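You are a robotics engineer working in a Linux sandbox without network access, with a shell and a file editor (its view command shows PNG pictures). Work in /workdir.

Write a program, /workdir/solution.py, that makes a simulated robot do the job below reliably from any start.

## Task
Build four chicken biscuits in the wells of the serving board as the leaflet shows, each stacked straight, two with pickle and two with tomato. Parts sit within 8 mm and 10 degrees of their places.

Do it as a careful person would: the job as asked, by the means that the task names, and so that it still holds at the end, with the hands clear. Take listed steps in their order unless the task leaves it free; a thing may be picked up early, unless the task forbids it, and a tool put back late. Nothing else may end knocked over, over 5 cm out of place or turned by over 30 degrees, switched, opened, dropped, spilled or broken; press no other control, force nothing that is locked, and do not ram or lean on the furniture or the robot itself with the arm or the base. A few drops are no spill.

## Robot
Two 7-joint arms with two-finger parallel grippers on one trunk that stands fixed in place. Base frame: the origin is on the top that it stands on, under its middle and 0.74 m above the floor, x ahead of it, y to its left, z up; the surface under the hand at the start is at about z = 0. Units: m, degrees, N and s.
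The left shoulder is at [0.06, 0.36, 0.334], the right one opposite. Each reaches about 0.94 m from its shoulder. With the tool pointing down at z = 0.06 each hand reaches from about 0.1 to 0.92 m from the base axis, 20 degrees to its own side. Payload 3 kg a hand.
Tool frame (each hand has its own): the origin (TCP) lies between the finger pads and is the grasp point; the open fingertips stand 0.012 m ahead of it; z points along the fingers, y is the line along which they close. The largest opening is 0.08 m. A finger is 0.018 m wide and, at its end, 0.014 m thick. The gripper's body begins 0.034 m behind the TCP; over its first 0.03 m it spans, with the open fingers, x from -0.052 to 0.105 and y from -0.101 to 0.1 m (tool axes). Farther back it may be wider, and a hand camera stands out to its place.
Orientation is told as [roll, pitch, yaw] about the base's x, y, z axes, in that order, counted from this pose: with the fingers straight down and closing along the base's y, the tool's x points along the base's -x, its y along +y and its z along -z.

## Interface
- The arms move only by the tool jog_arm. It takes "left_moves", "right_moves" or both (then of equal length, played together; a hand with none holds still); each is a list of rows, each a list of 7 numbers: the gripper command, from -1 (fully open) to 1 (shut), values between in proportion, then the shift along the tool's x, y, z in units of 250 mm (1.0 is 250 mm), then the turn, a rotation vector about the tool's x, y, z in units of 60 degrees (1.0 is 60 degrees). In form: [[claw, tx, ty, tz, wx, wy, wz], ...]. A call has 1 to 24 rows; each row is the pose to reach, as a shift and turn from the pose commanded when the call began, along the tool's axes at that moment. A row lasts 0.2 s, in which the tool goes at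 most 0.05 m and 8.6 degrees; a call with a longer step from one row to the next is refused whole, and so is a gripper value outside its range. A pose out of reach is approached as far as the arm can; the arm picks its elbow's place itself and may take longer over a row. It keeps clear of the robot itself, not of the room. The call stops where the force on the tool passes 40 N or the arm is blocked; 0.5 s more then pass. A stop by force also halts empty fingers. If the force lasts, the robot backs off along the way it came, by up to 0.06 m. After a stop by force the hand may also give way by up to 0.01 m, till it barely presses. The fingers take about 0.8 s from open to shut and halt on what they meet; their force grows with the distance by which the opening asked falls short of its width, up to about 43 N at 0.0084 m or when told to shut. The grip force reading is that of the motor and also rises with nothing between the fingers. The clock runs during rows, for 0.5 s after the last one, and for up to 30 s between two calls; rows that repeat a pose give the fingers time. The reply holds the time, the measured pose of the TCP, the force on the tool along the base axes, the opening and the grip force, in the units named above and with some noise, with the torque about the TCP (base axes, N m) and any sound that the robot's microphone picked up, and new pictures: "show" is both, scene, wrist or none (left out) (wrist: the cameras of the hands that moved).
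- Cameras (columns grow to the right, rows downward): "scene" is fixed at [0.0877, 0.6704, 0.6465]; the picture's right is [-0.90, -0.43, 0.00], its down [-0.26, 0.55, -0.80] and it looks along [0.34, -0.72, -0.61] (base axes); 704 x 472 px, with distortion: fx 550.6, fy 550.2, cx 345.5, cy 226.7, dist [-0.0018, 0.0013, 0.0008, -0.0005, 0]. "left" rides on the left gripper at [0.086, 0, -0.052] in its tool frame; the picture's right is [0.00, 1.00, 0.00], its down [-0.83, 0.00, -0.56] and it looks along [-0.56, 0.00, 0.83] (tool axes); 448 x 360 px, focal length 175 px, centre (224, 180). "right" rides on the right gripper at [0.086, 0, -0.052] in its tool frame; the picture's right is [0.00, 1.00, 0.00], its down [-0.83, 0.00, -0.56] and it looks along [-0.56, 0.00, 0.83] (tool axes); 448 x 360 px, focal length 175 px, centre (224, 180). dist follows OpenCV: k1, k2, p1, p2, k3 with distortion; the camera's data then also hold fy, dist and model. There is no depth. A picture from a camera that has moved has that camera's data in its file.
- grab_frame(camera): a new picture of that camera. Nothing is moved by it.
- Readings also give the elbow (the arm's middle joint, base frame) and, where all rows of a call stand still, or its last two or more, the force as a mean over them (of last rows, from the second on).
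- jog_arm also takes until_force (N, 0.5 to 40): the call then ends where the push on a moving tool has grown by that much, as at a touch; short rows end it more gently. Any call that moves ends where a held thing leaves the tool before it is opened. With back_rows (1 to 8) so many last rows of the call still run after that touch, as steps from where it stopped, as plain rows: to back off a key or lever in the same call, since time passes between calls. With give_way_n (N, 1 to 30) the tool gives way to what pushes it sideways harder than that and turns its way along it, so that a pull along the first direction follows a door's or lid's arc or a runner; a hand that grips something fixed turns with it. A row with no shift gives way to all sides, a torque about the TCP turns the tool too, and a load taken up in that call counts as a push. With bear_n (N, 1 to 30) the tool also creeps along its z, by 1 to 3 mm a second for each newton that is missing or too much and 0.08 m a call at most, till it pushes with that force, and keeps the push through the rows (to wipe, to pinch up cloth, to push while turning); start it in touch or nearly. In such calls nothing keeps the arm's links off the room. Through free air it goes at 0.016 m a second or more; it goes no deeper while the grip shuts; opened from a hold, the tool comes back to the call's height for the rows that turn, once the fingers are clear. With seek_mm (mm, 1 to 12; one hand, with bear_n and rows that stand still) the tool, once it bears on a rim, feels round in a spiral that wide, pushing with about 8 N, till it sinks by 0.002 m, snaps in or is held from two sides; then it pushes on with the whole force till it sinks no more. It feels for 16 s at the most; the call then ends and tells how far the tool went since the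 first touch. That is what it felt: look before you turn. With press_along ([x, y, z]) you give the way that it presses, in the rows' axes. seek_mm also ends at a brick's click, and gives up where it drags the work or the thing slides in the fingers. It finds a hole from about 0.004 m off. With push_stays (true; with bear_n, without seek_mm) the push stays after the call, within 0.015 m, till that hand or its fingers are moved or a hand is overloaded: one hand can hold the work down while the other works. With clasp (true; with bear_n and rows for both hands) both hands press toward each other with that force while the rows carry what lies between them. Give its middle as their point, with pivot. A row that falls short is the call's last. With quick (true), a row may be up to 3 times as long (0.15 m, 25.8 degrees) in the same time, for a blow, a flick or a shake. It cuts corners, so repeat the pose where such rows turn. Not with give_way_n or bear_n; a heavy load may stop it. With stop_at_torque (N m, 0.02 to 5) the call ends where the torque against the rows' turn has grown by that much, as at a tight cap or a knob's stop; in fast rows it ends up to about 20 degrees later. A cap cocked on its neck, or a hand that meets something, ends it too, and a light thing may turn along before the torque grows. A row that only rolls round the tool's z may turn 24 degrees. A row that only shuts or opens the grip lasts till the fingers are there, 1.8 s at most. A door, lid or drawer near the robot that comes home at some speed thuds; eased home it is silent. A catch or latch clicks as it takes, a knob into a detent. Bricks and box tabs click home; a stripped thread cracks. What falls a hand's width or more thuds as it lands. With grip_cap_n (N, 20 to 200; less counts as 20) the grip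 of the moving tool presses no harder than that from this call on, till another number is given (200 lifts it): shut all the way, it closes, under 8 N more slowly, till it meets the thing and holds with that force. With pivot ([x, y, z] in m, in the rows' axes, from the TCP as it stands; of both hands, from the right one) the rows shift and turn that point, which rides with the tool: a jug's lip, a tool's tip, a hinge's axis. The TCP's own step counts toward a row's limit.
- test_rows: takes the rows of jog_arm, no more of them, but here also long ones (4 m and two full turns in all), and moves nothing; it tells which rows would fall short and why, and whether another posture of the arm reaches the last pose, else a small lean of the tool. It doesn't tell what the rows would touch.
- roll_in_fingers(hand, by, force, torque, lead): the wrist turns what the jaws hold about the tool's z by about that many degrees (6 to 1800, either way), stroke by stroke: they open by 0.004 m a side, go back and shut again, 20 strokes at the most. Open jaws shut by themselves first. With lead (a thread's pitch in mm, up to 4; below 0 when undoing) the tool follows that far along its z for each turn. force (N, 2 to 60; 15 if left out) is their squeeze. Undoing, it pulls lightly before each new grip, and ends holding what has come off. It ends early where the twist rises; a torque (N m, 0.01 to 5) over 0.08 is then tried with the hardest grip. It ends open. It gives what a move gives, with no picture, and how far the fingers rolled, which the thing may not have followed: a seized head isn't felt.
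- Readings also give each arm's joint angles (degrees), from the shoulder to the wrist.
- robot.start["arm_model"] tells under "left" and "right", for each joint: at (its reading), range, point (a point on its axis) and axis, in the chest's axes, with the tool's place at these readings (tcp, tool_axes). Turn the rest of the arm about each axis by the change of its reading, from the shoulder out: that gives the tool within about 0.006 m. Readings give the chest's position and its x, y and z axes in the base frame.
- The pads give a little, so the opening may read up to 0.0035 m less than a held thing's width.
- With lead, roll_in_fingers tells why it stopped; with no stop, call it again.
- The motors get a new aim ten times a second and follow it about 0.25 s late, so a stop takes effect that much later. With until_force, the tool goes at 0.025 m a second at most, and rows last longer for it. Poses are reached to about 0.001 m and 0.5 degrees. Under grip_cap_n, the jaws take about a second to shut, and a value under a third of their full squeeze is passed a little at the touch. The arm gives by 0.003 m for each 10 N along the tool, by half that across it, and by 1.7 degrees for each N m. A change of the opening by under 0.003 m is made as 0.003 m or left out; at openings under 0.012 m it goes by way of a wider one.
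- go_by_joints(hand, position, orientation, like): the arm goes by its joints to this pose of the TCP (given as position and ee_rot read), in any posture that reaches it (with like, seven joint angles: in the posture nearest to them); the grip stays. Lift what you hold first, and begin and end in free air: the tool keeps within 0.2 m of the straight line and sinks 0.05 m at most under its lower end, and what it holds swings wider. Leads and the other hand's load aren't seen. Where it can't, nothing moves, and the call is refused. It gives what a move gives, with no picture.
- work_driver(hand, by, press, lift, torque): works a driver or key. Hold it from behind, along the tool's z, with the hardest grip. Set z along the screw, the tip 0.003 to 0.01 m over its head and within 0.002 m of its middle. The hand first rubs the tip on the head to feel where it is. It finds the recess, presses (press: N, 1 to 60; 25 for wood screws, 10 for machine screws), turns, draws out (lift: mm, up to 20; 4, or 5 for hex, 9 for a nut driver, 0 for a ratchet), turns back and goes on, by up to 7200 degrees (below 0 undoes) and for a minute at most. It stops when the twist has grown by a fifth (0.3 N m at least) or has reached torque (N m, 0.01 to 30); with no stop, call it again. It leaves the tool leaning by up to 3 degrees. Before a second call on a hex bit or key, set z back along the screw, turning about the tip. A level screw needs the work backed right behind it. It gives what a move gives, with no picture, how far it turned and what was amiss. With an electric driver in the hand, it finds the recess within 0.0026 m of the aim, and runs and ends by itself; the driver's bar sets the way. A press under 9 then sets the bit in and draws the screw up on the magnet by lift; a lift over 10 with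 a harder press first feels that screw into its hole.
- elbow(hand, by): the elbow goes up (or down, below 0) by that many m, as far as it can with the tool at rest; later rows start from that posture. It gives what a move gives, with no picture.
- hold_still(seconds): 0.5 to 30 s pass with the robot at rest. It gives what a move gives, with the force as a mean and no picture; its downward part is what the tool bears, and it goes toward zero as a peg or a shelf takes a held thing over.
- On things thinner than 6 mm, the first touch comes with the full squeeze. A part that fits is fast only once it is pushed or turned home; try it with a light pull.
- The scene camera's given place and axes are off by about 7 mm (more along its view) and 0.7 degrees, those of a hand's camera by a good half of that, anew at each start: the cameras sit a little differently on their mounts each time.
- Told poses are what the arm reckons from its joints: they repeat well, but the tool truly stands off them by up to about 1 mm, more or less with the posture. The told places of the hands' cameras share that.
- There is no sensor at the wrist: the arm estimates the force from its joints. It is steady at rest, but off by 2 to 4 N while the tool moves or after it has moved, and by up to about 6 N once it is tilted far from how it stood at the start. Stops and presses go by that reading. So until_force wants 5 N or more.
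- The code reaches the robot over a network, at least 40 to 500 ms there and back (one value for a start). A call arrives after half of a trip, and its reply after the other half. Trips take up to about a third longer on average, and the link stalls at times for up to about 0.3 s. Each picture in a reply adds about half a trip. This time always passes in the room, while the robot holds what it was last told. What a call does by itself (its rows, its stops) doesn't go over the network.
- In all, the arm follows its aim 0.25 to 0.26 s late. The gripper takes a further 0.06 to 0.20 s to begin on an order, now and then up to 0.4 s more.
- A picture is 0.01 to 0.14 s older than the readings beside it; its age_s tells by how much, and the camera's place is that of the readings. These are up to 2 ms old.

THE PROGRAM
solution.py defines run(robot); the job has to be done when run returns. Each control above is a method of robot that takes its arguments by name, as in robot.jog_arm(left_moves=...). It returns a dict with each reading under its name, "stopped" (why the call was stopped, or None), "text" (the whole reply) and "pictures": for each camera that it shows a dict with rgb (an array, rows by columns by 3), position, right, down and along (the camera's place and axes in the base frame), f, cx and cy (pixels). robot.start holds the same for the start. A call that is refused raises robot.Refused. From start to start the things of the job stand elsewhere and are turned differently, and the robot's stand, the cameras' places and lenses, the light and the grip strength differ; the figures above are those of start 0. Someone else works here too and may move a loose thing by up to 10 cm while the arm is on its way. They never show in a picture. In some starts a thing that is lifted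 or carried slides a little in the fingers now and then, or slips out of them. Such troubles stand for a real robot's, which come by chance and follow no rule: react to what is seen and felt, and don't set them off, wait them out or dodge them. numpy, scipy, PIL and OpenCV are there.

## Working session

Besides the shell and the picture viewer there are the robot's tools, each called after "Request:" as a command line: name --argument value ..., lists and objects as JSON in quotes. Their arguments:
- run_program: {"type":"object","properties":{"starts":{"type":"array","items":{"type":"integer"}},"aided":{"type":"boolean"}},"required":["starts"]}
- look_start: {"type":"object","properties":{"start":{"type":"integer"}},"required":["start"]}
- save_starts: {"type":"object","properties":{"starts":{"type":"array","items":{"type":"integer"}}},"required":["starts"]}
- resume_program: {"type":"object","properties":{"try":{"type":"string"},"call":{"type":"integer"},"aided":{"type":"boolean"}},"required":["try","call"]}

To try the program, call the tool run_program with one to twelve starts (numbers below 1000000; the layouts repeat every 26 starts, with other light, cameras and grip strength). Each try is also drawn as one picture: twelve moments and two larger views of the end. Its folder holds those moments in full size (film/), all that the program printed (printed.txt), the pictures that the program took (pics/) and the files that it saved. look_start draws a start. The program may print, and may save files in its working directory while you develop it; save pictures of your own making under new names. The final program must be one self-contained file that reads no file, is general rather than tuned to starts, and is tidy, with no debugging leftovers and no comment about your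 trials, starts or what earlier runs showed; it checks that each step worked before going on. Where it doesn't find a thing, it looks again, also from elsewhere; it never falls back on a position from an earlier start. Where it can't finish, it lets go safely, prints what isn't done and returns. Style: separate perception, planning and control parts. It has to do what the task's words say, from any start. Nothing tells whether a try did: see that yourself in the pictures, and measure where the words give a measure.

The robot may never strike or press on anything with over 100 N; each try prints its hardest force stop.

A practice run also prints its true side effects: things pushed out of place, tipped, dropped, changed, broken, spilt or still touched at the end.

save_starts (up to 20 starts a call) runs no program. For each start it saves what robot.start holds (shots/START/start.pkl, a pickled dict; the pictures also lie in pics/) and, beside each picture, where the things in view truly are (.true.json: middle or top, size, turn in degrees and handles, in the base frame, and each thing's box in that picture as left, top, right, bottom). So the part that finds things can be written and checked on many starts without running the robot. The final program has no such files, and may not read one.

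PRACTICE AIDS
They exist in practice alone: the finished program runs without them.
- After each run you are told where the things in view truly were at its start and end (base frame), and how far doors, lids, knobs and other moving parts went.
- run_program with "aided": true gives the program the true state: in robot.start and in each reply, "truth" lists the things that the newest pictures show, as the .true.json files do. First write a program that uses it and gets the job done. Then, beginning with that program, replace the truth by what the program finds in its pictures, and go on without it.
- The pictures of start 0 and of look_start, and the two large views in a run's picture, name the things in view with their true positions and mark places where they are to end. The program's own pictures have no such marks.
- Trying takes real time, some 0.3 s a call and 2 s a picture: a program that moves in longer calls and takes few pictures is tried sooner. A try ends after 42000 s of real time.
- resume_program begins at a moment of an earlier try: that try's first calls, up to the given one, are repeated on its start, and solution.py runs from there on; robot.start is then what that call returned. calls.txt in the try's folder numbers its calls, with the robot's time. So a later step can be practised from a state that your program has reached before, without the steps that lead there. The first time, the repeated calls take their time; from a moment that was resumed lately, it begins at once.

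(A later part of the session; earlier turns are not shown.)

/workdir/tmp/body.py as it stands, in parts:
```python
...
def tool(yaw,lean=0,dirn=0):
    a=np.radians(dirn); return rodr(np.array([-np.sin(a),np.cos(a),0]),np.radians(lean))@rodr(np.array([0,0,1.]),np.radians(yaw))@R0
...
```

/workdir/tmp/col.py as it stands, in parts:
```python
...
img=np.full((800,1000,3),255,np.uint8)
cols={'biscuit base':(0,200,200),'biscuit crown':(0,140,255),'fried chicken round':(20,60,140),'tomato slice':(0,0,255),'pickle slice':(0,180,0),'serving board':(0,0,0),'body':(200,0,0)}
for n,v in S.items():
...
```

View /workdir/tmp/a.png

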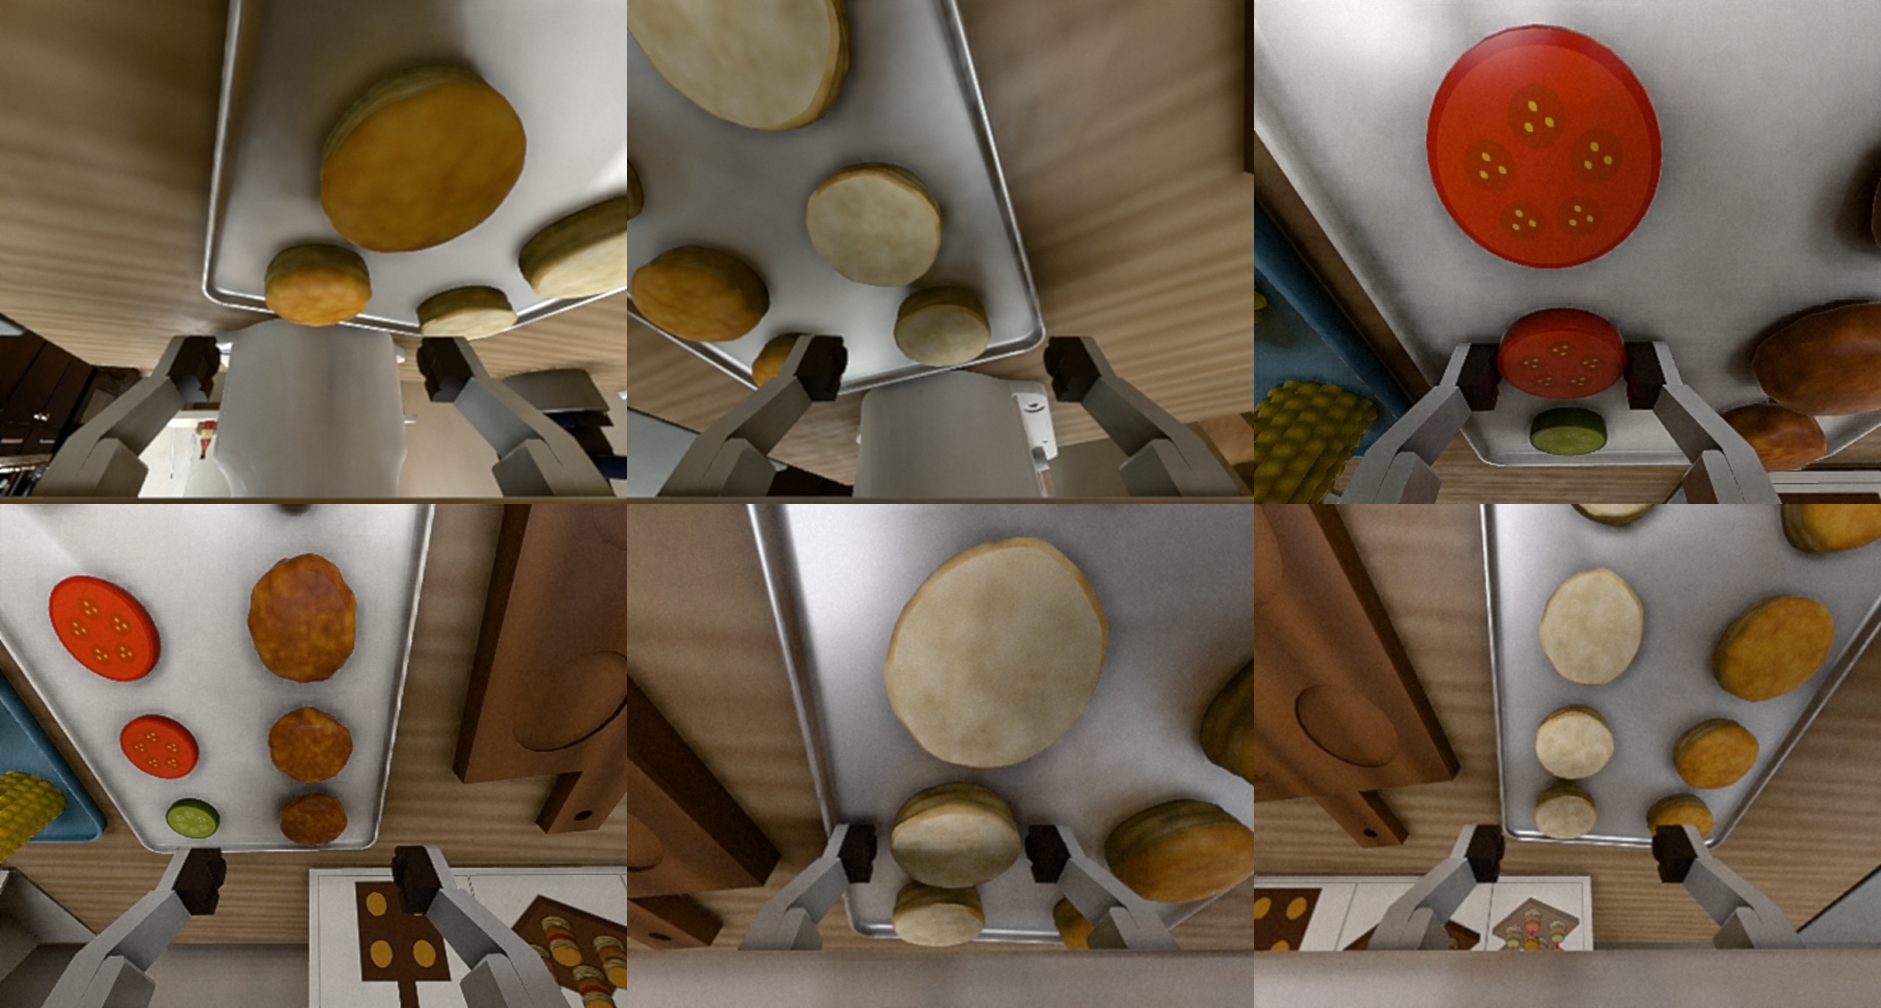

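```bash
cd /workdir; cat > src/a_common.py <<'EOF'
"""Builds four chicken biscuits in the wells of the serving board, layer by layer as the leaflet shows.

The left hand brings the biscuit halves from its tray, the right hand the chicken and the slices.
All lengths are in metres and in the base frame, all angles in degrees unless they are named otherwise.
"""
from collections import namedtuple
from dataclasses import dataclass, field

import cv2
import numpy as np
from scipy import ndimage
from scipy.optimize import least_squares
from scipy.spatial.transform import Rotation

# ======================================================================================================
# The things of the job
# ======================================================================================================


@dataclass(frozen=True)
class Kind:
    name: str
    hand: str
    diameter: float
    height: float
    grasp_height: float     # of the TCP over the part's underside
    pre_gap: float          # the jaws first close to the diameter plus this
    profile: tuple          # (radius, height) of the rings that make up its outline, lowest first
    hue: tuple              # of its top face
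    saturation: tuple


BASE = Kind('biscuit base', 'left', 0.054, 0.016, 0.017, 0.002,
            ((0.026, 0.001), (0.027, 0.013), (0.0255, 0.016)), (36, 58), (0.11, 0.42))
CROWN = Kind('biscuit crown', 'left', 0.054, 0.022, 0.018, 0.002,
             ((0.026, 0.001), (0.027, 0.015), (0.024, 0.020), (0.016, 0.022)), (28, 43), (0.50, 1.1))
CHICKEN = Kind('chicken round', 'right', 0.055, 0.017, 0.016, 0.002,
               ((0.025, 0.002), (0.0275, 0.009), (0.025, 0.014), (0.018, 0.017)), (15, 31), (0.35, 1.1))
TOMATO = Kind('tomato slice', 'right', 0.048, 0.008, 0.0146, 0.001,
              ((0.0235, 0.0005), (0.024, 0.004), (0.0235, 0.008)), (-10, 18), (0.15, 1.1))
PICKLE = Kind('pickle slice', 'right', 0.042, 0.008, 0.0146, 0.0007,
              ((0.0205, 0.0005), (0.021, 0.004), (0.0205, 0.008)), (56, 100), (0.12, 1.1))
KINDS = (BASE, CHICKEN, TOMATO, PICKLE, CROWN)

TRAY_FLOOR = 0.004
BOARD_TOP = 0.017
WELL_FLOOR = 0.014
# The board's own frame lies in the middle of its square, with x along the handle.
BOARD_OUTLINE = np.array([(-0.1, -0.1), (0.1, -0.1), (0.1, -0.0175), (0.17, -0.0175),
                          (0.17, 0.0175), (0.1, 0.0175), (0.1, 0.1), (-0.1, 0.1)])
WELLS = np.array([(0.05, 0.05), (0.05, -0.05), (-0.05, 0.05), (-0.05, -0.05)])
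WELL_SLICES = (TOMATO, PICKLE, PICKLE, TOMATO)

UP = np.array([0.0, 0.0, 1.0])
FINGERS_DOWN = np.diag([-1.0, 1.0, -1.0])

Pose = namedtuple('Pose', 'position axes')


def heading(degrees):
    return np.array([np.cos(np.radians(degrees)), np.sin(np.radians(degrees))])


def bearing(vector):
    return float(np.degrees(np.arctan2(vector[1], vector[0])))


def wrapped(degrees):
    return (degrees + 180.0) % 360.0 - 180.0


def distance(a, b):
    """Seen from above."""
    return float(np.hypot(a[0] - b[0], a[1] - b[1]))


def at_height(xy, z):
    xy = np.asarray(xy, float)[..., :2]
    return np.concatenate([xy, np.broadcast_to(z, xy.shape[:-1])[..., None]], axis=-1)


def circle(count):
    return heading(np.arange(count) * 360.0 / count).T


@dataclass(frozen=True)
class Board:
    x: float
    y: float
    yaw: float

    @property
    def turn(self):
        return np.array([heading(self.yaw), heading(self.yaw + 90.0)])

    def to_base(self, points):
        return np.asarray(points) @ self.turn + (self.x, self.y)

    def to_own(self, points):
        return (np.asarray(points)[..., :2] - (self.x, self.y)) @ self.turn.T

    @property
    def wells(self):
        return self.to_base(WELLS)


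EOF
cat > src/b_percept.py <<'EOF'
# ======================================================================================================
# Perception
# ======================================================================================================

BOARD_HUE_LIMIT = 29.5      # the board's wood is redder than this, the table's is yellower
GRID = 0.002                # cell size of the top views in which parts are sought

Sighting = namedtuple('Sighting', 'kind foot quality view')


@dataclass
class Mount:
    """How a hand camera differs from what is told: shift and turn in its own axes, and colour gains."""
    shift: np.ndarray = field(default_factory=lambda: np.zeros(3))
    turn: np.ndarray = field(default_factory=lambda: np.zeros(3))
    gains: np.ndarray = field(default_factory=lambda: np.ones(3))

    def balance_white(self, pictures):
        """Takes the trays, the brightest nearly grey things in view, as neutral."""
        pixels = np.concatenate([cv2.blur(p['rgb'], (5, 5))[:230:3, ::3].reshape(-1, 3) for p in pictures]) + 1.0
        for tolerance in (0.16, 0.09):
            balanced = pixels * self.gains
            grey = (np.ptp(np.log(balanced), axis=1) < tolerance) & (balanced[:, 1] > 100) & (pixels.max(1) < 250)
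            if grey.sum() > 200:
                self.gains = np.median(pixels[grey, 1:2] / pixels[grey], axis=0)


class View:
    """A picture of a hand camera, with the pose and the opening that the hand had."""

    def __init__(self, picture, mount, tool, opening):
        self.picture, self.mount, self.tool, self.opening = picture, mount, tool, opening
        rgb = cv2.GaussianBlur((picture['rgb'] * mount.gains / 255.0).astype(np.float32), (0, 0), 0.7)
        self.lab = cv2.cvtColor(np.clip(rgb, 0, 1), cv2.COLOR_RGB2Lab) * np.float32([0.6, 1, 1])
        red, green, blue = cv2.split(cv2.GaussianBlur(rgb, (0, 0), 0.8))
        self.hue = np.degrees(np.arctan2(np.sqrt(3) * (green - blue), 2 * red - green - blue)).astype(np.float32)
        self.value = np.maximum(np.maximum(red, green), blue)
        self.saturation = 1 - np.minimum(np.minimum(red, green), blue) / (self.value + 0.004)
        self.clear = self._past_fingers()

    @property
    def camera(self):
        told = np.array([self.picture[key] for key in ('right', 'down', 'along')])
        return Pose(self.picture['position'] + self.mount.shift @ told,
                    Rotation.from_rotvec(self.mount.turn).as_matrix() @ told)

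    def project(self, points):
        camera = self.camera
        local = (points - camera.position) @ camera.axes.T
        return local[..., :2] / np.maximum(local[..., 2:], 1e-3) * self.picture['f'] + (
            self.picture['cx'], self.picture['cy'])

    def hull(self, points):
        return cv2.convexHull(np.round(np.clip(self.project(points), -4000, 4000)).astype(np.int32))

    def _past_fingers(self):
        clear = np.ones(self.hue.shape, np.float32)
        clear[312:] = 0
        pad = [(x, y, z) for x in (-0.010, 0.010) for y in (0.0, 0.015) for z in (-0.012, 0.012)]
        link = [(x, y, z) for x in (-0.010, 0.016) for y, z in ((0.004, -0.012), (0.008, -0.045), (0.035, -0.030))]
        for side in (-1, 1):
            finger = (np.array(pad + link) + (0, self.opening / 2, 0)) * (1, side, 1)
            cv2.fillConvexPoly(clear, self.hull(self.tool.position + finger @ self.tool.axes.T), 0)
        return cv2.erode(clear, np.ones((5, 5), np.uint8), borderValue=0)

    def hide(self, points):
        """Marks what lies behind this convex body as unseen."""
        cv2.fillConvexPoly(self.clear, self.hull(points), 0)

    def colour_match(self, kind):
        return ramps(self.hue, kind.hue, 3.0) * ramps(self.saturation, kind.saturation, 0.04)


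def ramps(values, limits, softness):
    """1 well inside the limits, 0 well outside."""
    margin = np.minimum(values - limits[0], limits[1] - values)
    return np.clip(0.5 + margin / (2 * softness), 0, 1).astype(np.float32)


def sample(image, pixels):
    pixels = np.clip(pixels, -100, 2000).astype(np.float32)
    return cv2.remap(image, pixels[..., 0], pixels[..., 1], cv2.INTER_LINEAR, borderValue=0)


def grid_round(centre, reach, cell):
    steps = np.arange(-np.ceil(reach / cell), np.ceil(reach / cell) + 1) * cell
    return np.stack(np.meshgrid(centre[0] + steps, centre[1] + steps, indexing='ij'), axis=-1)


def body_points(kind, foot, count=48):
    return np.concatenate([foot + at_height(circle(count) * radius, height) for radius, height in kind.profile])


def silhouette(view, kind, foot):
    """Points on a part's outline, their outward normals in the picture and the trust that each deserves."""
    points = body_points(kind, foot)
    order = cv2.convexHull(view.project(points).astype(np.float32), returnPoints=False).ravel()
    points = points[order]
    pixels = view.project(points)
    along = np.roll(pixels, -1, axis=0) - np.roll(pixels, 1, axis=0)
    normals = along[:, ::-1] * (1, -1) / (np.linalg.norm(along, axis=1, keepdims=True) + 1e-9)
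    normals *= np.sign(np.sum(normals * (pixels - pixels.mean(0)), axis=1, keepdims=True))
    in_contact_shadow = order < 48
    return points, normals, np.where(in_contact_shadow, 0.25, 1.0)


def cross_sections(view, image, pixels, normals, half_length):
    """The image along each normal, at half-pixel steps, and whether nothing hides the middle of each."""
    offsets = np.arange(-half_length, half_length + 0.01, 0.5)
    lines = pixels[:, None] + normals[:, None] * offsets[:, None]
    seen = sample(view.clear, lines[:, np.abs(offsets) <= 2]).min(axis=1) > 0.99
    return offsets, sample(image, lines), seen


def strongest_near(offsets, response, expected, window):
    """For each cross-section the place and the height of the peak that lies near the expected place."""
    near = np.abs(offsets - expected[:, None]) <= np.reshape(window, (-1, 1))
    near[:, [0, -1]] = False
    index = np.clip(np.argmax(np.where(near, response, -np.inf), axis=1), 1, len(offsets) - 2)
    before, peak, after = (response[np.arange(len(index)), index + step] for step in (-1, 0, 1))
    is_peak = (peak >= before) & (peak >= after)
    shift = 0.25 * (after - before) / np.maximum(2 * peak - before - after, 1e-6)
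    return offsets[index] + np.where(is_peak, shift, 0), np.where(is_peak, peak, 0)


def robust_solve(jacobian, measured, weights, start, scale):
    solution = np.array(start, float)
    for _ in range(6):
        trust = weights / (1 + ((measured - jacobian @ solution) / scale) ** 2)
        normal = jacobian.T @ (jacobian * trust[:, None])
        solution = np.linalg.solve(normal + 1e-3 * np.eye(len(solution)), jacobian.T @ (trust * measured))
    return solution


def fit_outline(view, kind, foot, reach=0.004, directions=np.eye(3)[:2]):
    """Shifts a part along two directions till its outline lies on colour edges. Gives a Sighting or None."""
    quality = 0.0
    for search in (reach, 0.001):
        points, normals, trust = silhouette(view, kind, foot)
        pixels = view.project(points)
        jacobian = np.stack([np.sum((view.project(points + 1e-3 * d) - pixels) * normals, axis=1) / 1e-3
                             for d in directions], axis=1)
        per_mm = view.picture['f'] / np.linalg.norm(foot - view.camera.position) / 1000
        half_length = np.ceil(np.linalg.norm(jacobian, axis=1).max() * search * 1.5 + 2.5 * per_mm + 3)
        offsets, colours, seen = cross_sections(view, view.lab, pixels, normals, min(half_length, 60))
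        if np.sum(trust * seen) < 0.5 * np.sum(trust):
            return None
        jacobian, trust = jacobian[seen], trust[seen]
        edge = np.linalg.norm(ndimage.gaussian_filter1d(colours[seen], 1.2, axis=1, order=1), axis=2) * 2
        shifts = grid_round((0, 0), search, 0.0005).reshape(-1, 2)
        index = np.clip(np.round((shifts @ jacobian.T - offsets[0]) * 2).astype(int), 0, len(offsets) - 1)
        blurred = ndimage.gaussian_filter1d(np.sqrt(edge), max(1.0, 1.5 * per_mm), axis=1)
        shift = shifts[np.argmax(blurred[np.arange(len(trust)), index] @ trust)]
        measured, strength = strongest_near(offsets, edge, jacobian @ shift, 1.0 + 2.0 * per_mm)
        found = np.clip(strength / 2.5, 0, 1)
        shift = robust_solve(jacobian, measured, trust * found, shift, 0.4 + 1.0 * per_mm)
        misfit = (measured - jacobian @ shift) / (0.7 + 1.8 * per_mm)
        quality = float(np.sum(trust * found * np.exp(-misfit ** 2)) / np.sum(trust))
        foot = foot + shift @ directions
    return Sighting(kind, foot, quality, view)


def disc_kernel(radius):
    cells = grid_round((0, 0), radius, GRID)
    kernel = (np.linalg.norm(cells, axis=-1) <= radius).astype(np.float32)
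    return kernel / kernel.sum()


def find_parts(view, kind, floor, centre, reach):
    """All parts of a kind that lie flat at this height within reach of the centre, best first."""
    radius = kind.diameter / 2
    cells = grid_round(centre, reach + radius + 0.01, GRID)
    pixels = view.project(at_height(cells, floor + kind.profile[-2][1]))
    seen = (sample(view.clear, pixels) > 0.99).astype(np.float32)
    face = disc_kernel(0.8 * radius)
    share_seen = cv2.filter2D(seen, -1, face)
    filled = cv2.filter2D(sample(view.colour_match(kind), pixels) * seen, -1, face) / np.maximum(share_seen, 0.6)

    lab = sample(view.lab, pixels)
    contrast, count = np.zeros_like(seen), np.zeros_like(seen)
    for way in circle(24):
        inner, outer = (tuple(-np.round(way * (radius + gap) / GRID).astype(int)) for gap in (-0.004, 0.004))
        both = np.roll(seen, inner, (0, 1)) * np.roll(seen, outer, (0, 1))
        step = np.linalg.norm(np.roll(lab, inner, (0, 1)) - np.roll(lab, outer, (0, 1)), axis=-1)
        contrast += both * np.minimum(step / 10.0, 1)
        count += both
    score = cv2.GaussianBlur(filled * contrast / np.maximum(count, 14), (0, 0), 1.0)
    score[np.linalg.norm(cells - centre[:2], axis=-1) > reach] = 0

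    peaks = np.argwhere((score > 0.55) & (score == ndimage.maximum_filter(score, int(radius / GRID) | 1)))
    fits = [fit_outline(view, kind, at_height(cells[i, j], floor)) for i, j in peaks]
    sightings = []
    for fit in sorted((f for f in fits if f and f.quality > 0.5), key=lambda f: -f.quality):
        if all(distance(fit.foot, other.foot) > radius for other in sightings):
            sightings.append(fit)
    return sightings


def calibrate_mount(mount, tracks):
    """Adjusts the mount till the sightings of each part, taken from different poses, agree.

    Gives the disagreement that is left, in pixels."""
    middles = [[s.foot + UP * s.kind.profile[-2][1] for s in track] for track in tracks]
    pixels = [[s.view.project(m) for s, m in zip(track, points)] for track, points in zip(tracks, middles)]
    start = np.array([np.mean(points, axis=0) for points in middles])

    def residuals(unknowns):
        mount.shift, mount.turn = unknowns[:3] / 1000, np.radians(unknowns[3:6])
        places = start + at_height(unknowns[6:].reshape(-1, 2) / 1000, 0.0)
        errors = [s.view.project(place) - pixel for track, seen, place in zip(tracks, pixels, places)
                  for s, pixel in zip(track, seen)]
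        return np.concatenate(errors + [unknowns[:3] * 0.06, unknowns[3:6] * 0.8])

    guess = np.concatenate([mount.shift * 1000, np.degrees(mount.turn), np.zeros(2 * len(tracks))])
    best = least_squares(residuals, guess, loss='cauchy', f_scale=0.7)
    return float(np.median(np.abs(residuals(best.x)[:-6])))


def board_likeness(view):
    """+1 on the board's wood, -1 on anything else."""
    return ramps(view.hue, (12, BOARD_HUE_LIMIT), 2.5) * ramps(view.saturation, (0.15, 2), 0.04) * 2 - 1


def fit_board(view, board):
    """Shifts and turns the board till its outline lies on the edge of its wood. Gives it with the quality."""
    corners = zip(BOARD_OUTLINE, np.roll(BOARD_OUTLINE, -1, axis=0))
    rim, outward = [], []
    for first, last in corners:
        length = np.linalg.norm(last - first)
        for gone in np.arange(0.008, length - 0.006, 0.006):
            rim.append(first + (last - first) * gone / length)
            outward.append((last - first)[::-1] * (1, -1) / length)
    rim, outward = np.array(rim), np.array(outward)
    wood = np.clip(view.hue, BOARD_HUE_LIMIT - 9, BOARD_HUE_LIMIT + 9)
    quality = 0.0
    for search in (0.008, 0.004, 0.002):
        flat, ways = board.to_base(rim), outward @ board.turn
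        side_in_view = np.sum((view.camera.position[:2] - flat) * ways, axis=1) > 0
        points = at_height(flat, np.where(side_in_view, 0.0, BOARD_TOP))
        pixels = view.project(points)
        along = view.project(points + at_height(ways[:, ::-1] * (-1e-3, 1e-3), 0.0)) - pixels
        across = (view.project(points + at_height(ways * 1e-3, 0.0)) - pixels) / 1e-3
        normals = along[:, ::-1] * (1, -1) / (np.linalg.norm(along, axis=1, keepdims=True) + 1e-9)
        gain = np.sum(normals * across, axis=1)
        normals, gain = normals * np.sign(gain)[:, None], np.abs(gain) + 1e-6
        offsets, hues, seen = cross_sections(view, wood, pixels, normals, 24)
        rise = ndimage.gaussian_filter1d(hues, 2.5, axis=1, order=1) * 2
        measured, strength = strongest_near(offsets, rise, np.zeros(len(rim)), 1.5 + gain * search)
        inside = hues[np.arange(len(rim)), np.clip(np.searchsorted(offsets, measured) - 8, 0, len(offsets) - 1)]
        found = seen * (strength > 0.5) * (inside < BOARD_HUE_LIMIT)
        lever = rim[:, 0] * outward[:, 1] - rim[:, 1] * outward[:, 0]
        jacobian = np.column_stack([ways, lever / 0.1])
        weights = found * np.where(side_in_view, 0.5, 1.0)
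        if np.linalg.eigvalsh(jacobian.T @ (jacobian * weights[:, None]))[0] < 3:
            return board, 0.0
        step = robust_solve(jacobian, measured / gain, weights, np.zeros(3), search / 3)
        board = Board(board.x + step[0], board.y + step[1], board.yaw + np.degrees(step[2] / 0.1))
        quality = float(np.sum(found * (np.abs(measured / gain - jacobian @ step) < 0.002)) / seen.sum())
    return board, quality


def find_board(view, centre, reach):
    """Seeks the board at any turn within reach of the centre. Gives it with the quality of the fit."""
    cell, half = 0.005, 0.19
    cells = grid_round(centre, reach + half, cell)
    pixels = view.project(at_height(cells, 0.012))
    likeness = sample(board_likeness(view), pixels) * (sample(view.clear, pixels) > 0.99)
    size = len(grid_round((0, 0), half, cell))
    best_score, best = -np.inf, None
    for yaw in range(0, 360, 4):
        turned = Board(0.0, 0.0, yaw)
        shape = np.zeros((size, size), np.uint8)
        cv2.fillPoly(shape, [np.round((turned.to_base(BOARD_OUTLINE)[:, ::-1] / cell + size // 2) * 16).astype(np.int32)],
                     1, shift=4)
        template = 2.0 * shape - cv2.dilate(shape, np.ones((7, 7), np.uint8))
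        scores = cv2.matchTemplate(likeness, template.astype(np.float32), cv2.TM_CCORR)
        i, j = np.unravel_index(np.argmax(scores), scores.shape)
        if scores[i, j] > best_score:
            best_score, best = scores[i, j], Board(*cells[i + size // 2, j + size // 2], wrapped(yaw))
    return fit_board(view, best)


EOF
cat > tmp/dev.py <<'EOF'
import pickle,glob,time,sys,numpy as np,cv2
exec(open('/workdir/src/a_common.py').read()+open('/workdir/src/b_percept.py').read())
NAME={'biscuit base':BASE,'biscuit crown':CROWN,'fried chicken round':CHICKEN,'tomato slice':TOMATO,'pickle slice':PICKLE}
def toolpose(p,rpy): return Pose(np.array(p),Rotation.from_euler('xyz',rpy,degrees=True).as_matrix()@FINGERS_DOWN)
def trueboard(T):
    for t in T:
        if 'board' in t['name']:
            yaw=t['yaw']+90; c=np.array(t['centre'][:2])-0.035*heading(yaw); return Board(c[0],c[1],wrapped(yaw))
def draw(v,sights=(),board=None,s=2):
    im=v.picture['rgb'][...,::-1].copy(); im[v.clear<1]=im[v.clear<1]//2+(60,0,0)
    im=cv2.resize(im,None,fx=s,fy=s,interpolation=cv2.INTER_CUBIC)
    for x in sights:
        P,n,w=silhouette(v,x.kind,x.foot)
        for p,ww in zip(v.project(P),w): cv2.circle(im,tuple(((p+.5)*s-.5).round().astype(int).tolist()),1,(0,255,0) if ww==1 else (255,0,255),-1)
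        cv2.putText(im,'%s %.2f'%(x.kind.name.split()[-2 if 'slice' in x.kind.name or 'round' in x.kind.name else -1][:3],x.quality),tuple((v.project(x.foot)*s-(20,0)).astype(int).tolist()),0,0.4,(255,0,0),1)
    if board:
        cv2.polylines(im,[((v.project(at_height(board.to_base(BOARD_OUTLINE),BOARD_TOP))+.5)*s).astype(np.int32)],True,(0,255,255),1)
    return im
def sheet(ims,cols,out='/workdir/tmp/a.png'):
    ims=list(ims)
    while len(ims)%cols: ims.append(ims[0]*0)
    cv2.imwrite(out,np.vstack([np.hstack(ims[i:i+cols]) for i in range(0,len(ims),cols)]))
EOF
cat > tmp/t1.py <<'EOF'
exec(open('/workdir/tmp/dev.py').read())
ims=[]; tops=[]
for s in (0,9,12):
    rec=pickle.load(open(f'runs/018_start{s}/rec.pkl','rb'))
    T={}
    for r in rec:
        for t in r['truth']: T[t['name'],tuple(t['centre'])]=t
    T=list(T.values()); tb=trueboard(T)
    for h in ('left','right'):
        R=[r for r in rec if r['hand']==h]; m=Mount(); m.balance_white([r['pic'] for r in R[:3]])
        V=[View(r['pic'],m,toolpose(r['p'],r['rpy']),0.08) for r in R]
        t0=time.time()
        for it in range(2):
            S=[x for v in V[:4] for k in KINDS if k.hand==h for x in find_parts(v,k,TRAY_FLOOR,np.array([0.3,0.25 if h=='left' else -0.25]),0.28)]
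            tracks=[]
            for x in S:
                for tr in tracks:
                    if tr[0].kind==x.kind and distance(tr[0].foot,x.foot)<0.025: tr.append(x); break
                else: tracks.append([x])
            def errs(S):
                E=[]
                for x in S:
                    t=min([t for t in T if NAME.get(t['name'])==x.kind],key=lambda t:distance(t['centre'],x.foot)); E.append((x.foot[:2]-t['centre'][:2])*1000)
                return np.array(E)
            E=errs(S); good=np.linalg.norm(E,axis=1)<20
            left=calibrate_mount(m,[t for t in tracks if len(t)>1])
            print(s,h,'n',len(S),'tracks',[len(t) for t in tracks],'false',(~good).sum(),'err mean',E[good].mean(0).round(1),'sd',E[good].std(0).round(1),'res %.2f'%left,(m.shift*1000).round(1),np.degrees(m.turn).round(2),m.gains.round(3),'%.1fs'%(time.time()-t0))
        V=[View(r['pic'],m,toolpose(r['p'],r['rpy']),0.08) for r in R]
        B=[]
        for r,v in zip(R,V):
            b,q=find_board(v,np.array([0.28,0]),0.2); B.append(b)
            print('   ',r['tag'],'q %.2f'%q,'%.1f %.1f %.1f'%((b.x-tb.x)*1000,(b.y-tb.y)*1000,wrapped(b.yaw-tb.yaw)),end=' |')
        print()
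        if s==12:
            for v,b in list(zip(V,B))[:5:2]+[(V[3],B[3])]: ims.append(draw(v,[x for k in KINDS for x in find_parts(v,k,TRAY_FLOOR,np.array([0.3,0]),0.5)],b,1))
        v=V[6]; b=B[6]; g=grid_round((0.03,0),0.15,0.0005); top=sample(v.picture['rgb'],v.project(at_height(b.to_base(g),BOARD_TOP)))[...,::-1]
        top=np.clip(top*2.0,0,255).astype(np.uint8)
        for w in WELLS:
            for p in w+circle(24)*0.03: cv2.circle(top,(int(p[1]/0.0005+300),int((p[0]-0.03)/0.0005+300)),1,(0,255,0),-1)
        for p in BOARD_OUTLINE: cv2.circle(top,(int(p[1]/0.0005+300),int((p[0]-0.03)/0.0005+300)),2,(0,255,0),-1)
        tops.append(top)
sheet(ims,4); sheet(tops,3,'tmp/b.png')
EOF
python tmp/t1.py
```

```text
0 left n 24 tracks [4, 3, 3, 4, 3, 3, 2, 2] false 4 err mean [-1.  2.] sd [3.3 5.1] res 0.21 [-5.8  2.1 -8.5] [ 0.25 -0.58  0.22] [0.99  1.    0.978] 0.7s
0 left n 28 tracks [4, 3, 3, 4, 4, 4, 4, 2] false 4 err mean [-0.1 -0.3] sd [1.  0.9] res 0.14 [-6.1  1.4 -7.3] [ 0.36 -0.66  0.2 ] [0.99  1.    0.978] 1.4s
    A q 0.90 0.0 -2.5 0.6 |    B q 0.00 -7.3 9.9 88.0 |    C q 0.00 -92.3 124.9 128.0 |    D q 0.90 -0.9 -1.5 0.0 |    E q 0.60 -0.8 -0.7 -0.1 |    F q 0.82 -1.1 -1.7 0.6 |    G q 0.81 -0.9 -0.9 0.3 |
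0 right n 29 tracks [3, 4, 4, 4, 3, 4, 4, 2, 1] false 1 err mean [ 0.9 -3. ] sd [2.8 1.7] res 0.08 [ 4.  -2.1  4.6] [ 0.16  0.3  -0.4 ] [0.977 1.    1.025] 1.1s
0 right n 29 tracks [3, 4, 4, 4, 3, 4, 4, 2, 1] false 1 err mean [-1.1  0.7] sd [0.6 0.5] res 0.11 [ 3.8 -2.1  4.4] [ 0.14  0.22 -0.39] [0.977 1.    1.025] 2.0s
    A q 0.80 -2.0 0.7 0.3 |    B q 0.87 -1.7 -0.0 0.3 |    C q 0.00 -2.3 -20.1 4.0 |    D q 0.76 -2.0 -0.7 0.3 |    E q 0.41 -2.2 -1.5 0.6 |    F q 0.59 -1.5 -0.8 0.3 |    G q 0.76 -0.8 -0.4 0.5 |
9 left n 30 tracks [4, 4, 3, 3, 4, 4, 4, 4] false 4 err mean [-1.4  1. ] sd [2.1 1.7] res 0.18 [-1.7  1.3 -1.5] [ 0.34  0.03 -0.5 ] [1.015 1.    1.004] 0.8s
9 left n 30 tracks [4, 4, 3, 3, 4, 4, 4, 4] false 4 err mean [ 0.8 -0.2] sd [0.9 0.8] res 0.15 [-1.8  1.1 -1.3] [ 0.35  0.01 -0.53] [1.015 1.    1.004] 1.4s
    A q 0.00 0.0 7.4 3.0 |    B q 0.00 -65.0 17.4 159.0 |    C q 0.00 -210.0 122.4 -45.0 |    D q 0.00 -45.1 -2.2 -136.3 |    E q 0.00 -280.0 -7.6 179.0 |    F q 0.00 -245.0 182.4 43.0 |    G q 0.77 1.2 -1.0 0.1 |
9 right n 30 tracks [3, 4, 4, 3, 4, 4, 4, 4] false 0 err mean [ 1.9 -2.5] sd [2.3 2.5] res 0.18 [ 2.  -0.8 -3.5] [-0.21 -0.47 -0.12] [0.98  1.    1.074] 0.9s
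9 right n 31 tracks [3, 4, 4, 4, 4, 4, 4, 4] false 0 err mean [-0.2  0.2] sd [0.7 0.9] res 0.16 [ 2.6 -0.  -3.1] [-0.38 -0.31 -0.07] [0.98  1.    1.074] 1.9s
    A q 0.85 0.1 -0.1 -0.3 |    B q 0.00 -57.8 16.4 128.3 |    C q 0.00 -45.0 7.4 127.0 |    D q 0.00 -70.0 2.4 -45.0 |    E q 0.00 -285.0 67.4 151.0 |    F q 0.00 -260.0 -117.6 -133.0 |    G q 0.00 90.0 142.4 -125.0 |
12 left n 24 tracks [4, 4, 4, 3, 3, 2, 2, 2] false 2 err mean [-0.5  1.8] sd [1.8 1. ] res 0.11 [-2.7 -0.8  4.3] [ 0.13 -0.44  0.27] [1.006 1.    1.035] 0.7s
12 left n 24 tracks [4, 4, 4, 3, 3, 2, 2, 2] false 2 err mean [-0.1 -0.7] sd [0.7 0.8] res 0.10 [-2.5 -0.8  3.9] [ 0.15 -0.38  0.28] [1.006 1.    1.035] 1.4s
    A q 0.58 0.0 0.3 0.2 |    B q 0.64 0.4 -1.1 0.5 |    C q 0.00 -5.1 1.1 -1.0 |    D q 0.70 -0.1 -0.2 0.2 |    E q 0.00 -105.1 -43.9 -153.0 |    F q 0.00 -80.1 11.1 -41.0 |    G q 0.74 0.1 0.8 0.4 |
12 right n 29 tracks [4, 4, 3, 3, 4, 4, 4, 3] false 0 err mean [1.9 4.8] sd [3.3 2.6] res 0.15 [-4.3 -1.5 -3.3] [-0.14  0.35 -0.24] [0.979 1.    1.056] 1.0s
12 right n 29 tracks [4, 4, 3, 3, 4, 4, 3, 4] false 0 err mean [ 0.1 -0.1] sd [0.5 0.5] res 0.13 [-4.6 -1.6 -3.1] [-0.11  0.27 -0.26] [0.979 1.    1.056] 2.0s
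    A q 0.00 0.7 -5.8 -0.9 |    B q 0.00 1.4 -5.5 -93.3 |    C q 0.00 -80.1 -103.9 -53.0 |    D q 0.70 -0.1 -0.4 0.1 |    E q 0.00 -67.3 14.8 29.4 |    F q 0.50 -0.0 -0.1 89.8 |    G q 0.73 0.2 0.1 0.1 |
```

View /workdir/tmp/a.png

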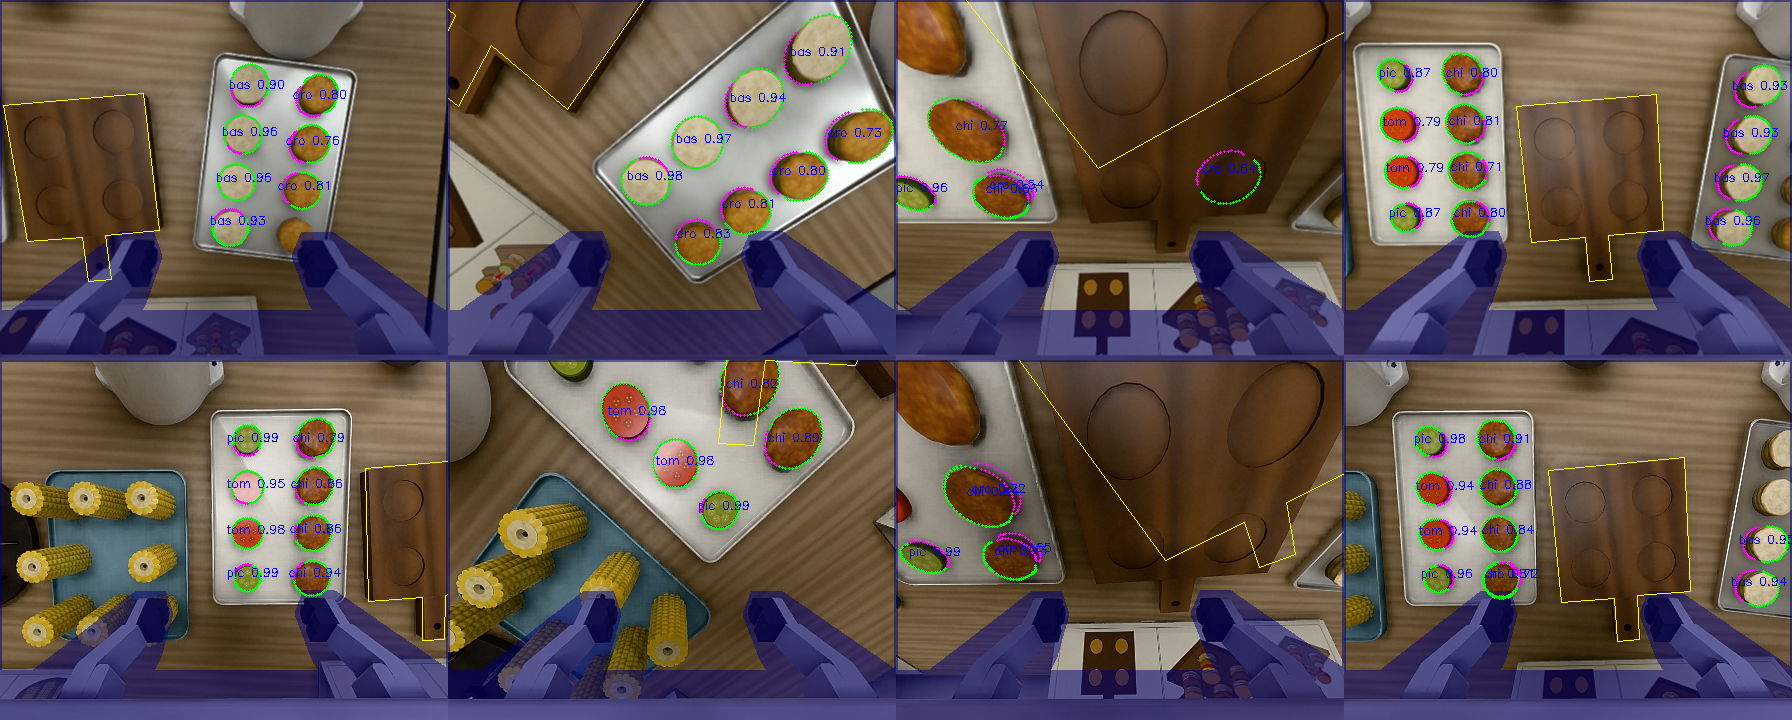

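View /workdir/tmp/b.png

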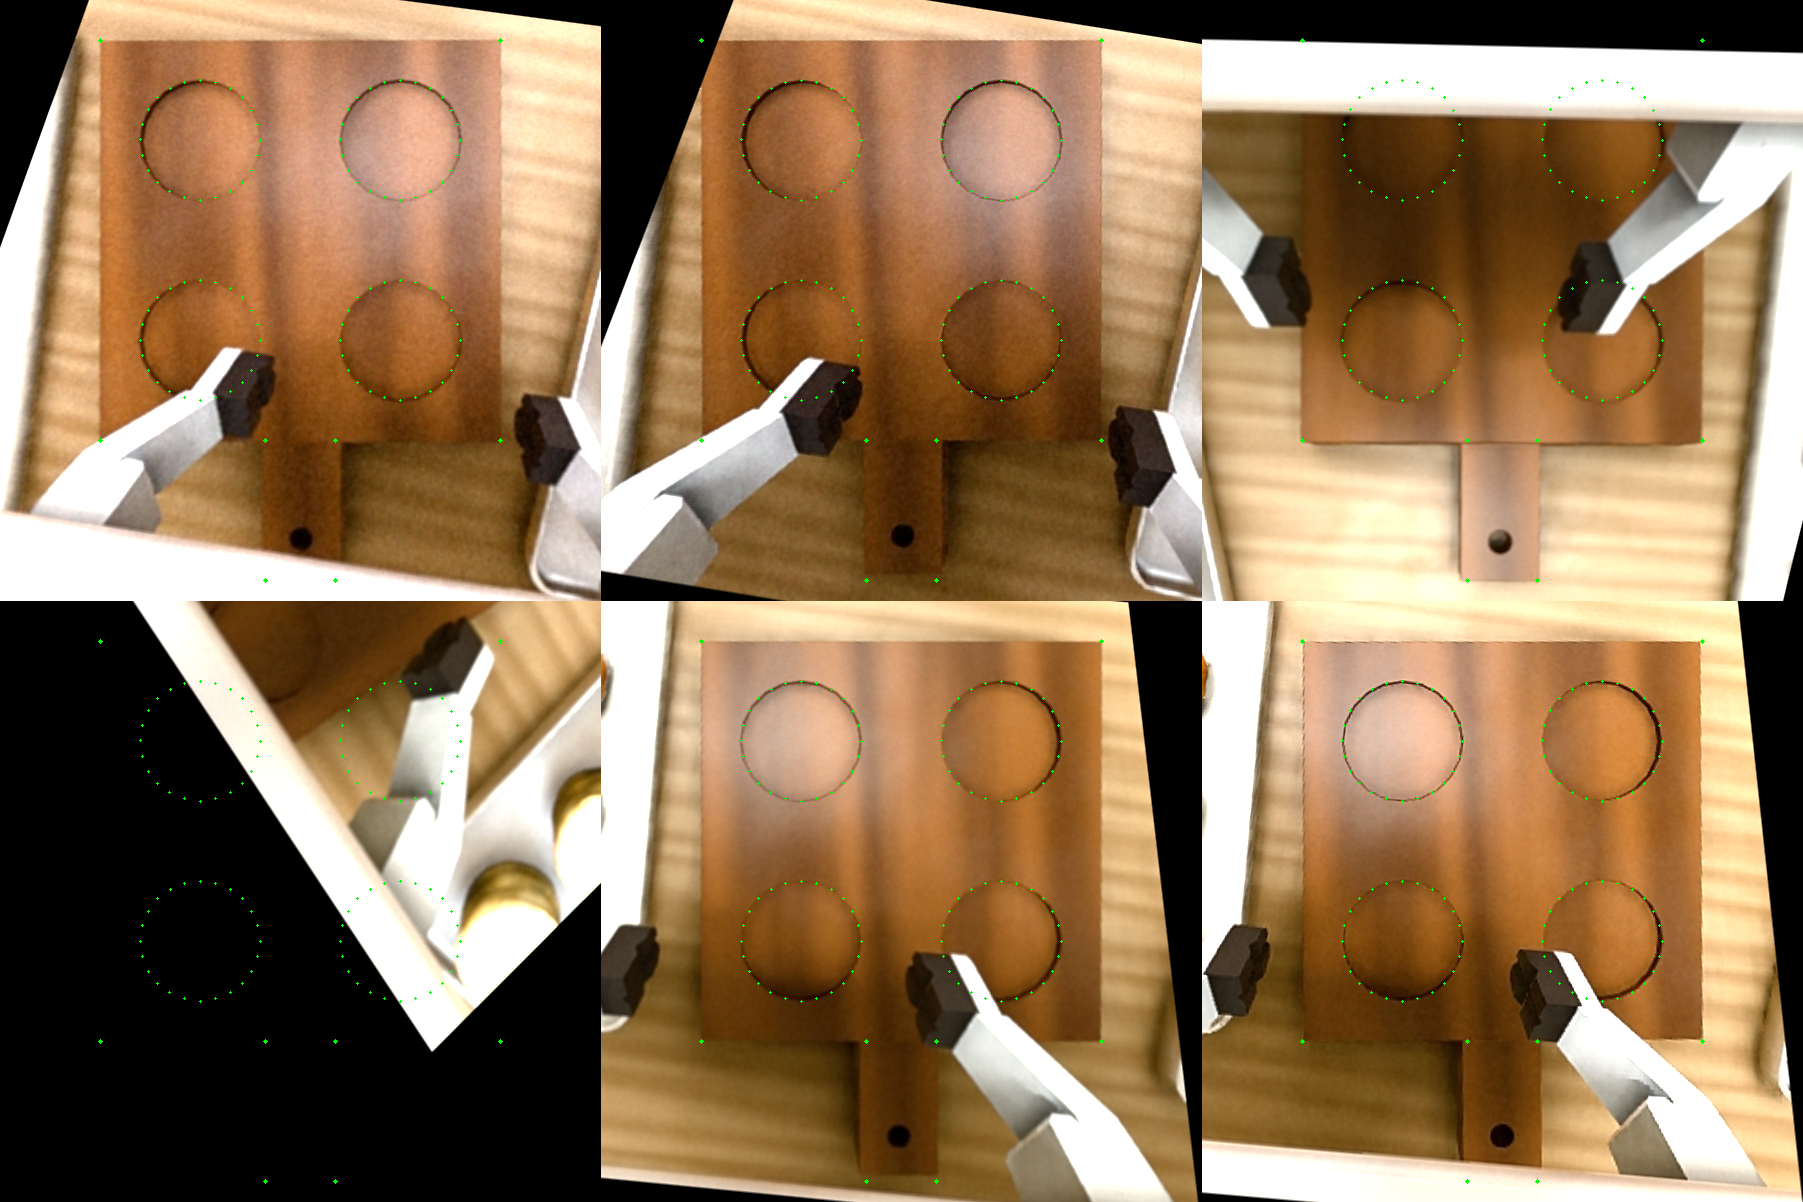

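```bash
cd /workdir; cat > tmp/t2.py <<'EOF'
exec(open('/workdir/tmp/dev.py').read())
for s in (0,9,12):
    rec=pickle.load(open(f'runs/018_start{s}/rec.pkl','rb'))
    T={}
    for r in rec:
        for t in r['truth']: T[t['name'],tuple(t['centre'])]=t
    T=list(T.values()); tb=trueboard(T)
    for h in ('left','right'):
      R=[r for r in rec if r['hand']==h]
      for wb in (0,1):
        m=Mount()
        if wb: m.balance_white([r['pic'] for r in R[:3]])
        S={}
        for r in R:
            v=View(r['pic'],m,toolpose(r['p'],r['rpy']),0.08)
            def add(n,P):
                px=v.project(P); ok=sample(v.clear,px)>0.99
                if ok.sum()>10: S.setdefault(n,[]).append((np.median(sample(v.hue,px)[ok]),np.median(sample(v.saturation,px)[ok])))
            for w in WELLS: add('board',at_height(tb.to_base(grid_round(w,0.03,0.005)),0.017))
            for w in ((-0.14,0),(0.14,0.06),(0.14,-0.06)): add('table',at_height(tb.to_base(grid_round(w,0.02,0.005)),0.0))
            for t in T:
                if t['name'] in NAME: add(t['name'].split()[1 if 'slice' not in t['name'] else 0][:3],at_height(grid_round(t['centre'],0.012,0.003),t['foot_top_z'][1]))
        print(s,h[0],wb,' '.join('%s %.0f/%.0f/%.0f(%.2f-%.2f)'%(n,*np.percentile(np.array(v)[:,0],[5,50,95]),*np.percentile(np.array(v)[:,1],[5,95])) for n,v in sorted(S.items())))
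EOF
python tmp/t2.py
```

```text
0 l 0 bas 38/39/39(0.25-0.35) board 18/26/28(0.39-0.82) chi 25/26/28(0.29-0.93) cro 33/35/36(0.67-0.84) pic 58/59/60(0.27-0.33) table 30/32/34(0.37-0.64)
0 l 1 bas 41/42/42(0.25-0.36) board 21/27/29(0.40-0.83) chi 26/27/29(0.29-0.93) cro 34/35/37(0.67-0.85) pic 59/60/61(0.28-0.34) table 32/33/35(0.38-0.64)
0 r 0 bas 40/41/41(0.23-0.26) board 19/26/29(0.36-0.90) chi 21/27/29(0.62-0.95) cro 36/36/36(0.76-0.78) pic 62/64/66(0.25-0.71) table 31/33/35(0.31-0.70) tom 11/14/15(0.85-0.97)
0 r 1 bas 43/44/44(0.19-0.22) board 18/27/29(0.33-0.90) chi 21/28/30(0.60-0.95) cro 37/37/37(0.74-0.77) pic 64/66/74(0.23-0.70) table 31/34/36(0.28-0.69) tom 11/14/16(0.84-0.97)
9 l 0 bas 45/45/45(0.24-0.29) board 28/30/31(0.61-0.92) chi 27/28/30(0.80-0.92) cro 35/37/38(0.65-0.82) pic 64/65/65(0.46-0.63) table 34/35/41(0.20-0.47)
9 l 1 bas 42/42/42(0.24-0.29) board 27/30/31(0.62-0.92) chi 27/28/29(0.81-0.92) cro 34/36/37(0.65-0.82) pic 63/63/64(0.46-0.62) table 32/33/38(0.21-0.47)
9 r 0 bas 43/43/43(0.25-0.27) board 28/30/31(0.66-0.92) chi 23/28/29(0.63-0.94) cro 36/36/36(0.73-0.75) pic 63/64/65(0.39-0.70) table 34/34/38(0.31-0.62) tom 8/15/16(0.45-0.96)
9 r 1 bas 42/43/43(0.18-0.20) board 27/31/32(0.63-0.91) chi 22/28/30(0.59-0.93) cro 36/36/37(0.70-0.73) pic 65/66/69(0.35-0.67) table 30/32/37(0.25-0.58) tom 3/16/16(0.41-0.96)
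12 l 0 bas 44/45/45(0.26-0.32) board 24/29/32(0.38-0.91) chi 27/29/30(0.79-0.93) cro 36/37/38(0.72-0.82) pic 63/64/64(0.63-0.69) table 34/36/38(0.33-0.75) tom 15/15/16(0.90-0.96)
12 l 1 bas 42/42/42(0.24-0.30) board 22/28/31(0.36-0.91) chi 26/28/30(0.78-0.92) cro 36/36/37(0.71-0.82) pic 62/63/64(0.61-0.67) table 31/35/37(0.31-0.75) tom 15/15/16(0.90-0.96)
12 r 0 bas 43/43/43(0.25-0.26) board 22/28/31(0.34-0.92) chi 23/28/29(0.66-0.97) pic 62/63/64(0.57-0.75) table 32/34/38(0.34-0.78) tom 4/10/15(0.27-0.96)
12 r 1 bas 43/44/44(0.19-0.20) board 19/29/31(0.29-0.91) chi 22/28/29(0.64-0.96) pic 64/65/66(0.55-0.73) table 31/34/39(0.29-0.76) tom -4/10/15(0.23-0.95)
```

```bash
cd /workdir; cat > tmp/t3.py <<'EOF'
exec(open('/workdir/tmp/dev.py').read())
S={}
for s in (0,9,12):
    rec=pickle.load(open(f'runs/018_start{s}/rec.pkl','rb'))
    T={}
    for r in rec:
        for t in r['truth']: T[t['name'],tuple(t['centre'])]=t
    T=list(T.values()); tb=trueboard(T)
    for h in ('left','right'):
        R=[r for r in rec if r['hand']==h]
        m=Mount(); m.balance_white([r['pic'] for r in R[:3]])
        for r in R:
            v=View(r['pic'],m,toolpose(r['p'],r['rpy']),0.08)
            def add(n,P):
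                px=v.project(P); ok=sample(v.clear,px)>0.99
                if ok.sum()>10: c=np.median(sample(r['pic']['rgb'].astype(np.float32),px)[ok],0); S.setdefault(n,[]).append((c,c*m.gains))
            for w in grid_round((0,0),0.07,0.035).reshape(-1,2): add('board',at_height(tb.to_base(grid_round(w,0.008,0.004)),0.017))
            for w in ((-0.13,0),(-0.13,0.05),(-0.13,-0.05),(0.13,0.06),(0.13,-0.06),(-0.16,0)): add('table',at_height(tb.to_base(grid_round(w,0.008,0.004)),0.0))
            for t in T:
                if t['name'] in NAME: add(NAME[t['name']].name,at_height(grid_round(t['centre'],0.012,0.003),t['foot_top_z'][1]))
cols={'biscuit base':(0,200,200),'biscuit crown':(0,140,255),'chicken round':(200,0,200),'tomato slice':(0,0,255),'pickle slice':(0,180,0),'board':(0,0,0),'table':(200,100,0)}
ims=[]
for wb in (0,1):
  for g in (1,1.6,2.2):
    img=np.full((500,550,3),255,np.uint8)
    for y in range(0,80,10): cv2.line(img,(0,450-y*6),(550,450-y*6),(220,220,220)); cv2.putText(img,str(y),(0,450-y*6),0,0.4,(0,0,0))
    for n,v in S.items():
        c0=np.array(v)[:,wb]/255; c=c0**g; hue=np.degrees(np.arctan2(np.sqrt(3)*(c[:,1]-c[:,2]),2*c[:,0]-c[:,1]-c[:,2])); sat=1-c0.min(1)/c0.max(1)
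        for a,b in zip(sat,hue): cv2.circle(img,(int(25+a*500),int(450-b*6)),1,cols[n],-1)
    cv2.putText(img,f'wb{wb} g{g}',(200,490),0,0.6,(0,0,0)); ims.append(img)
sheet(ims,3)
EOF
python tmp/t3.py
```

```text
(no output)
```

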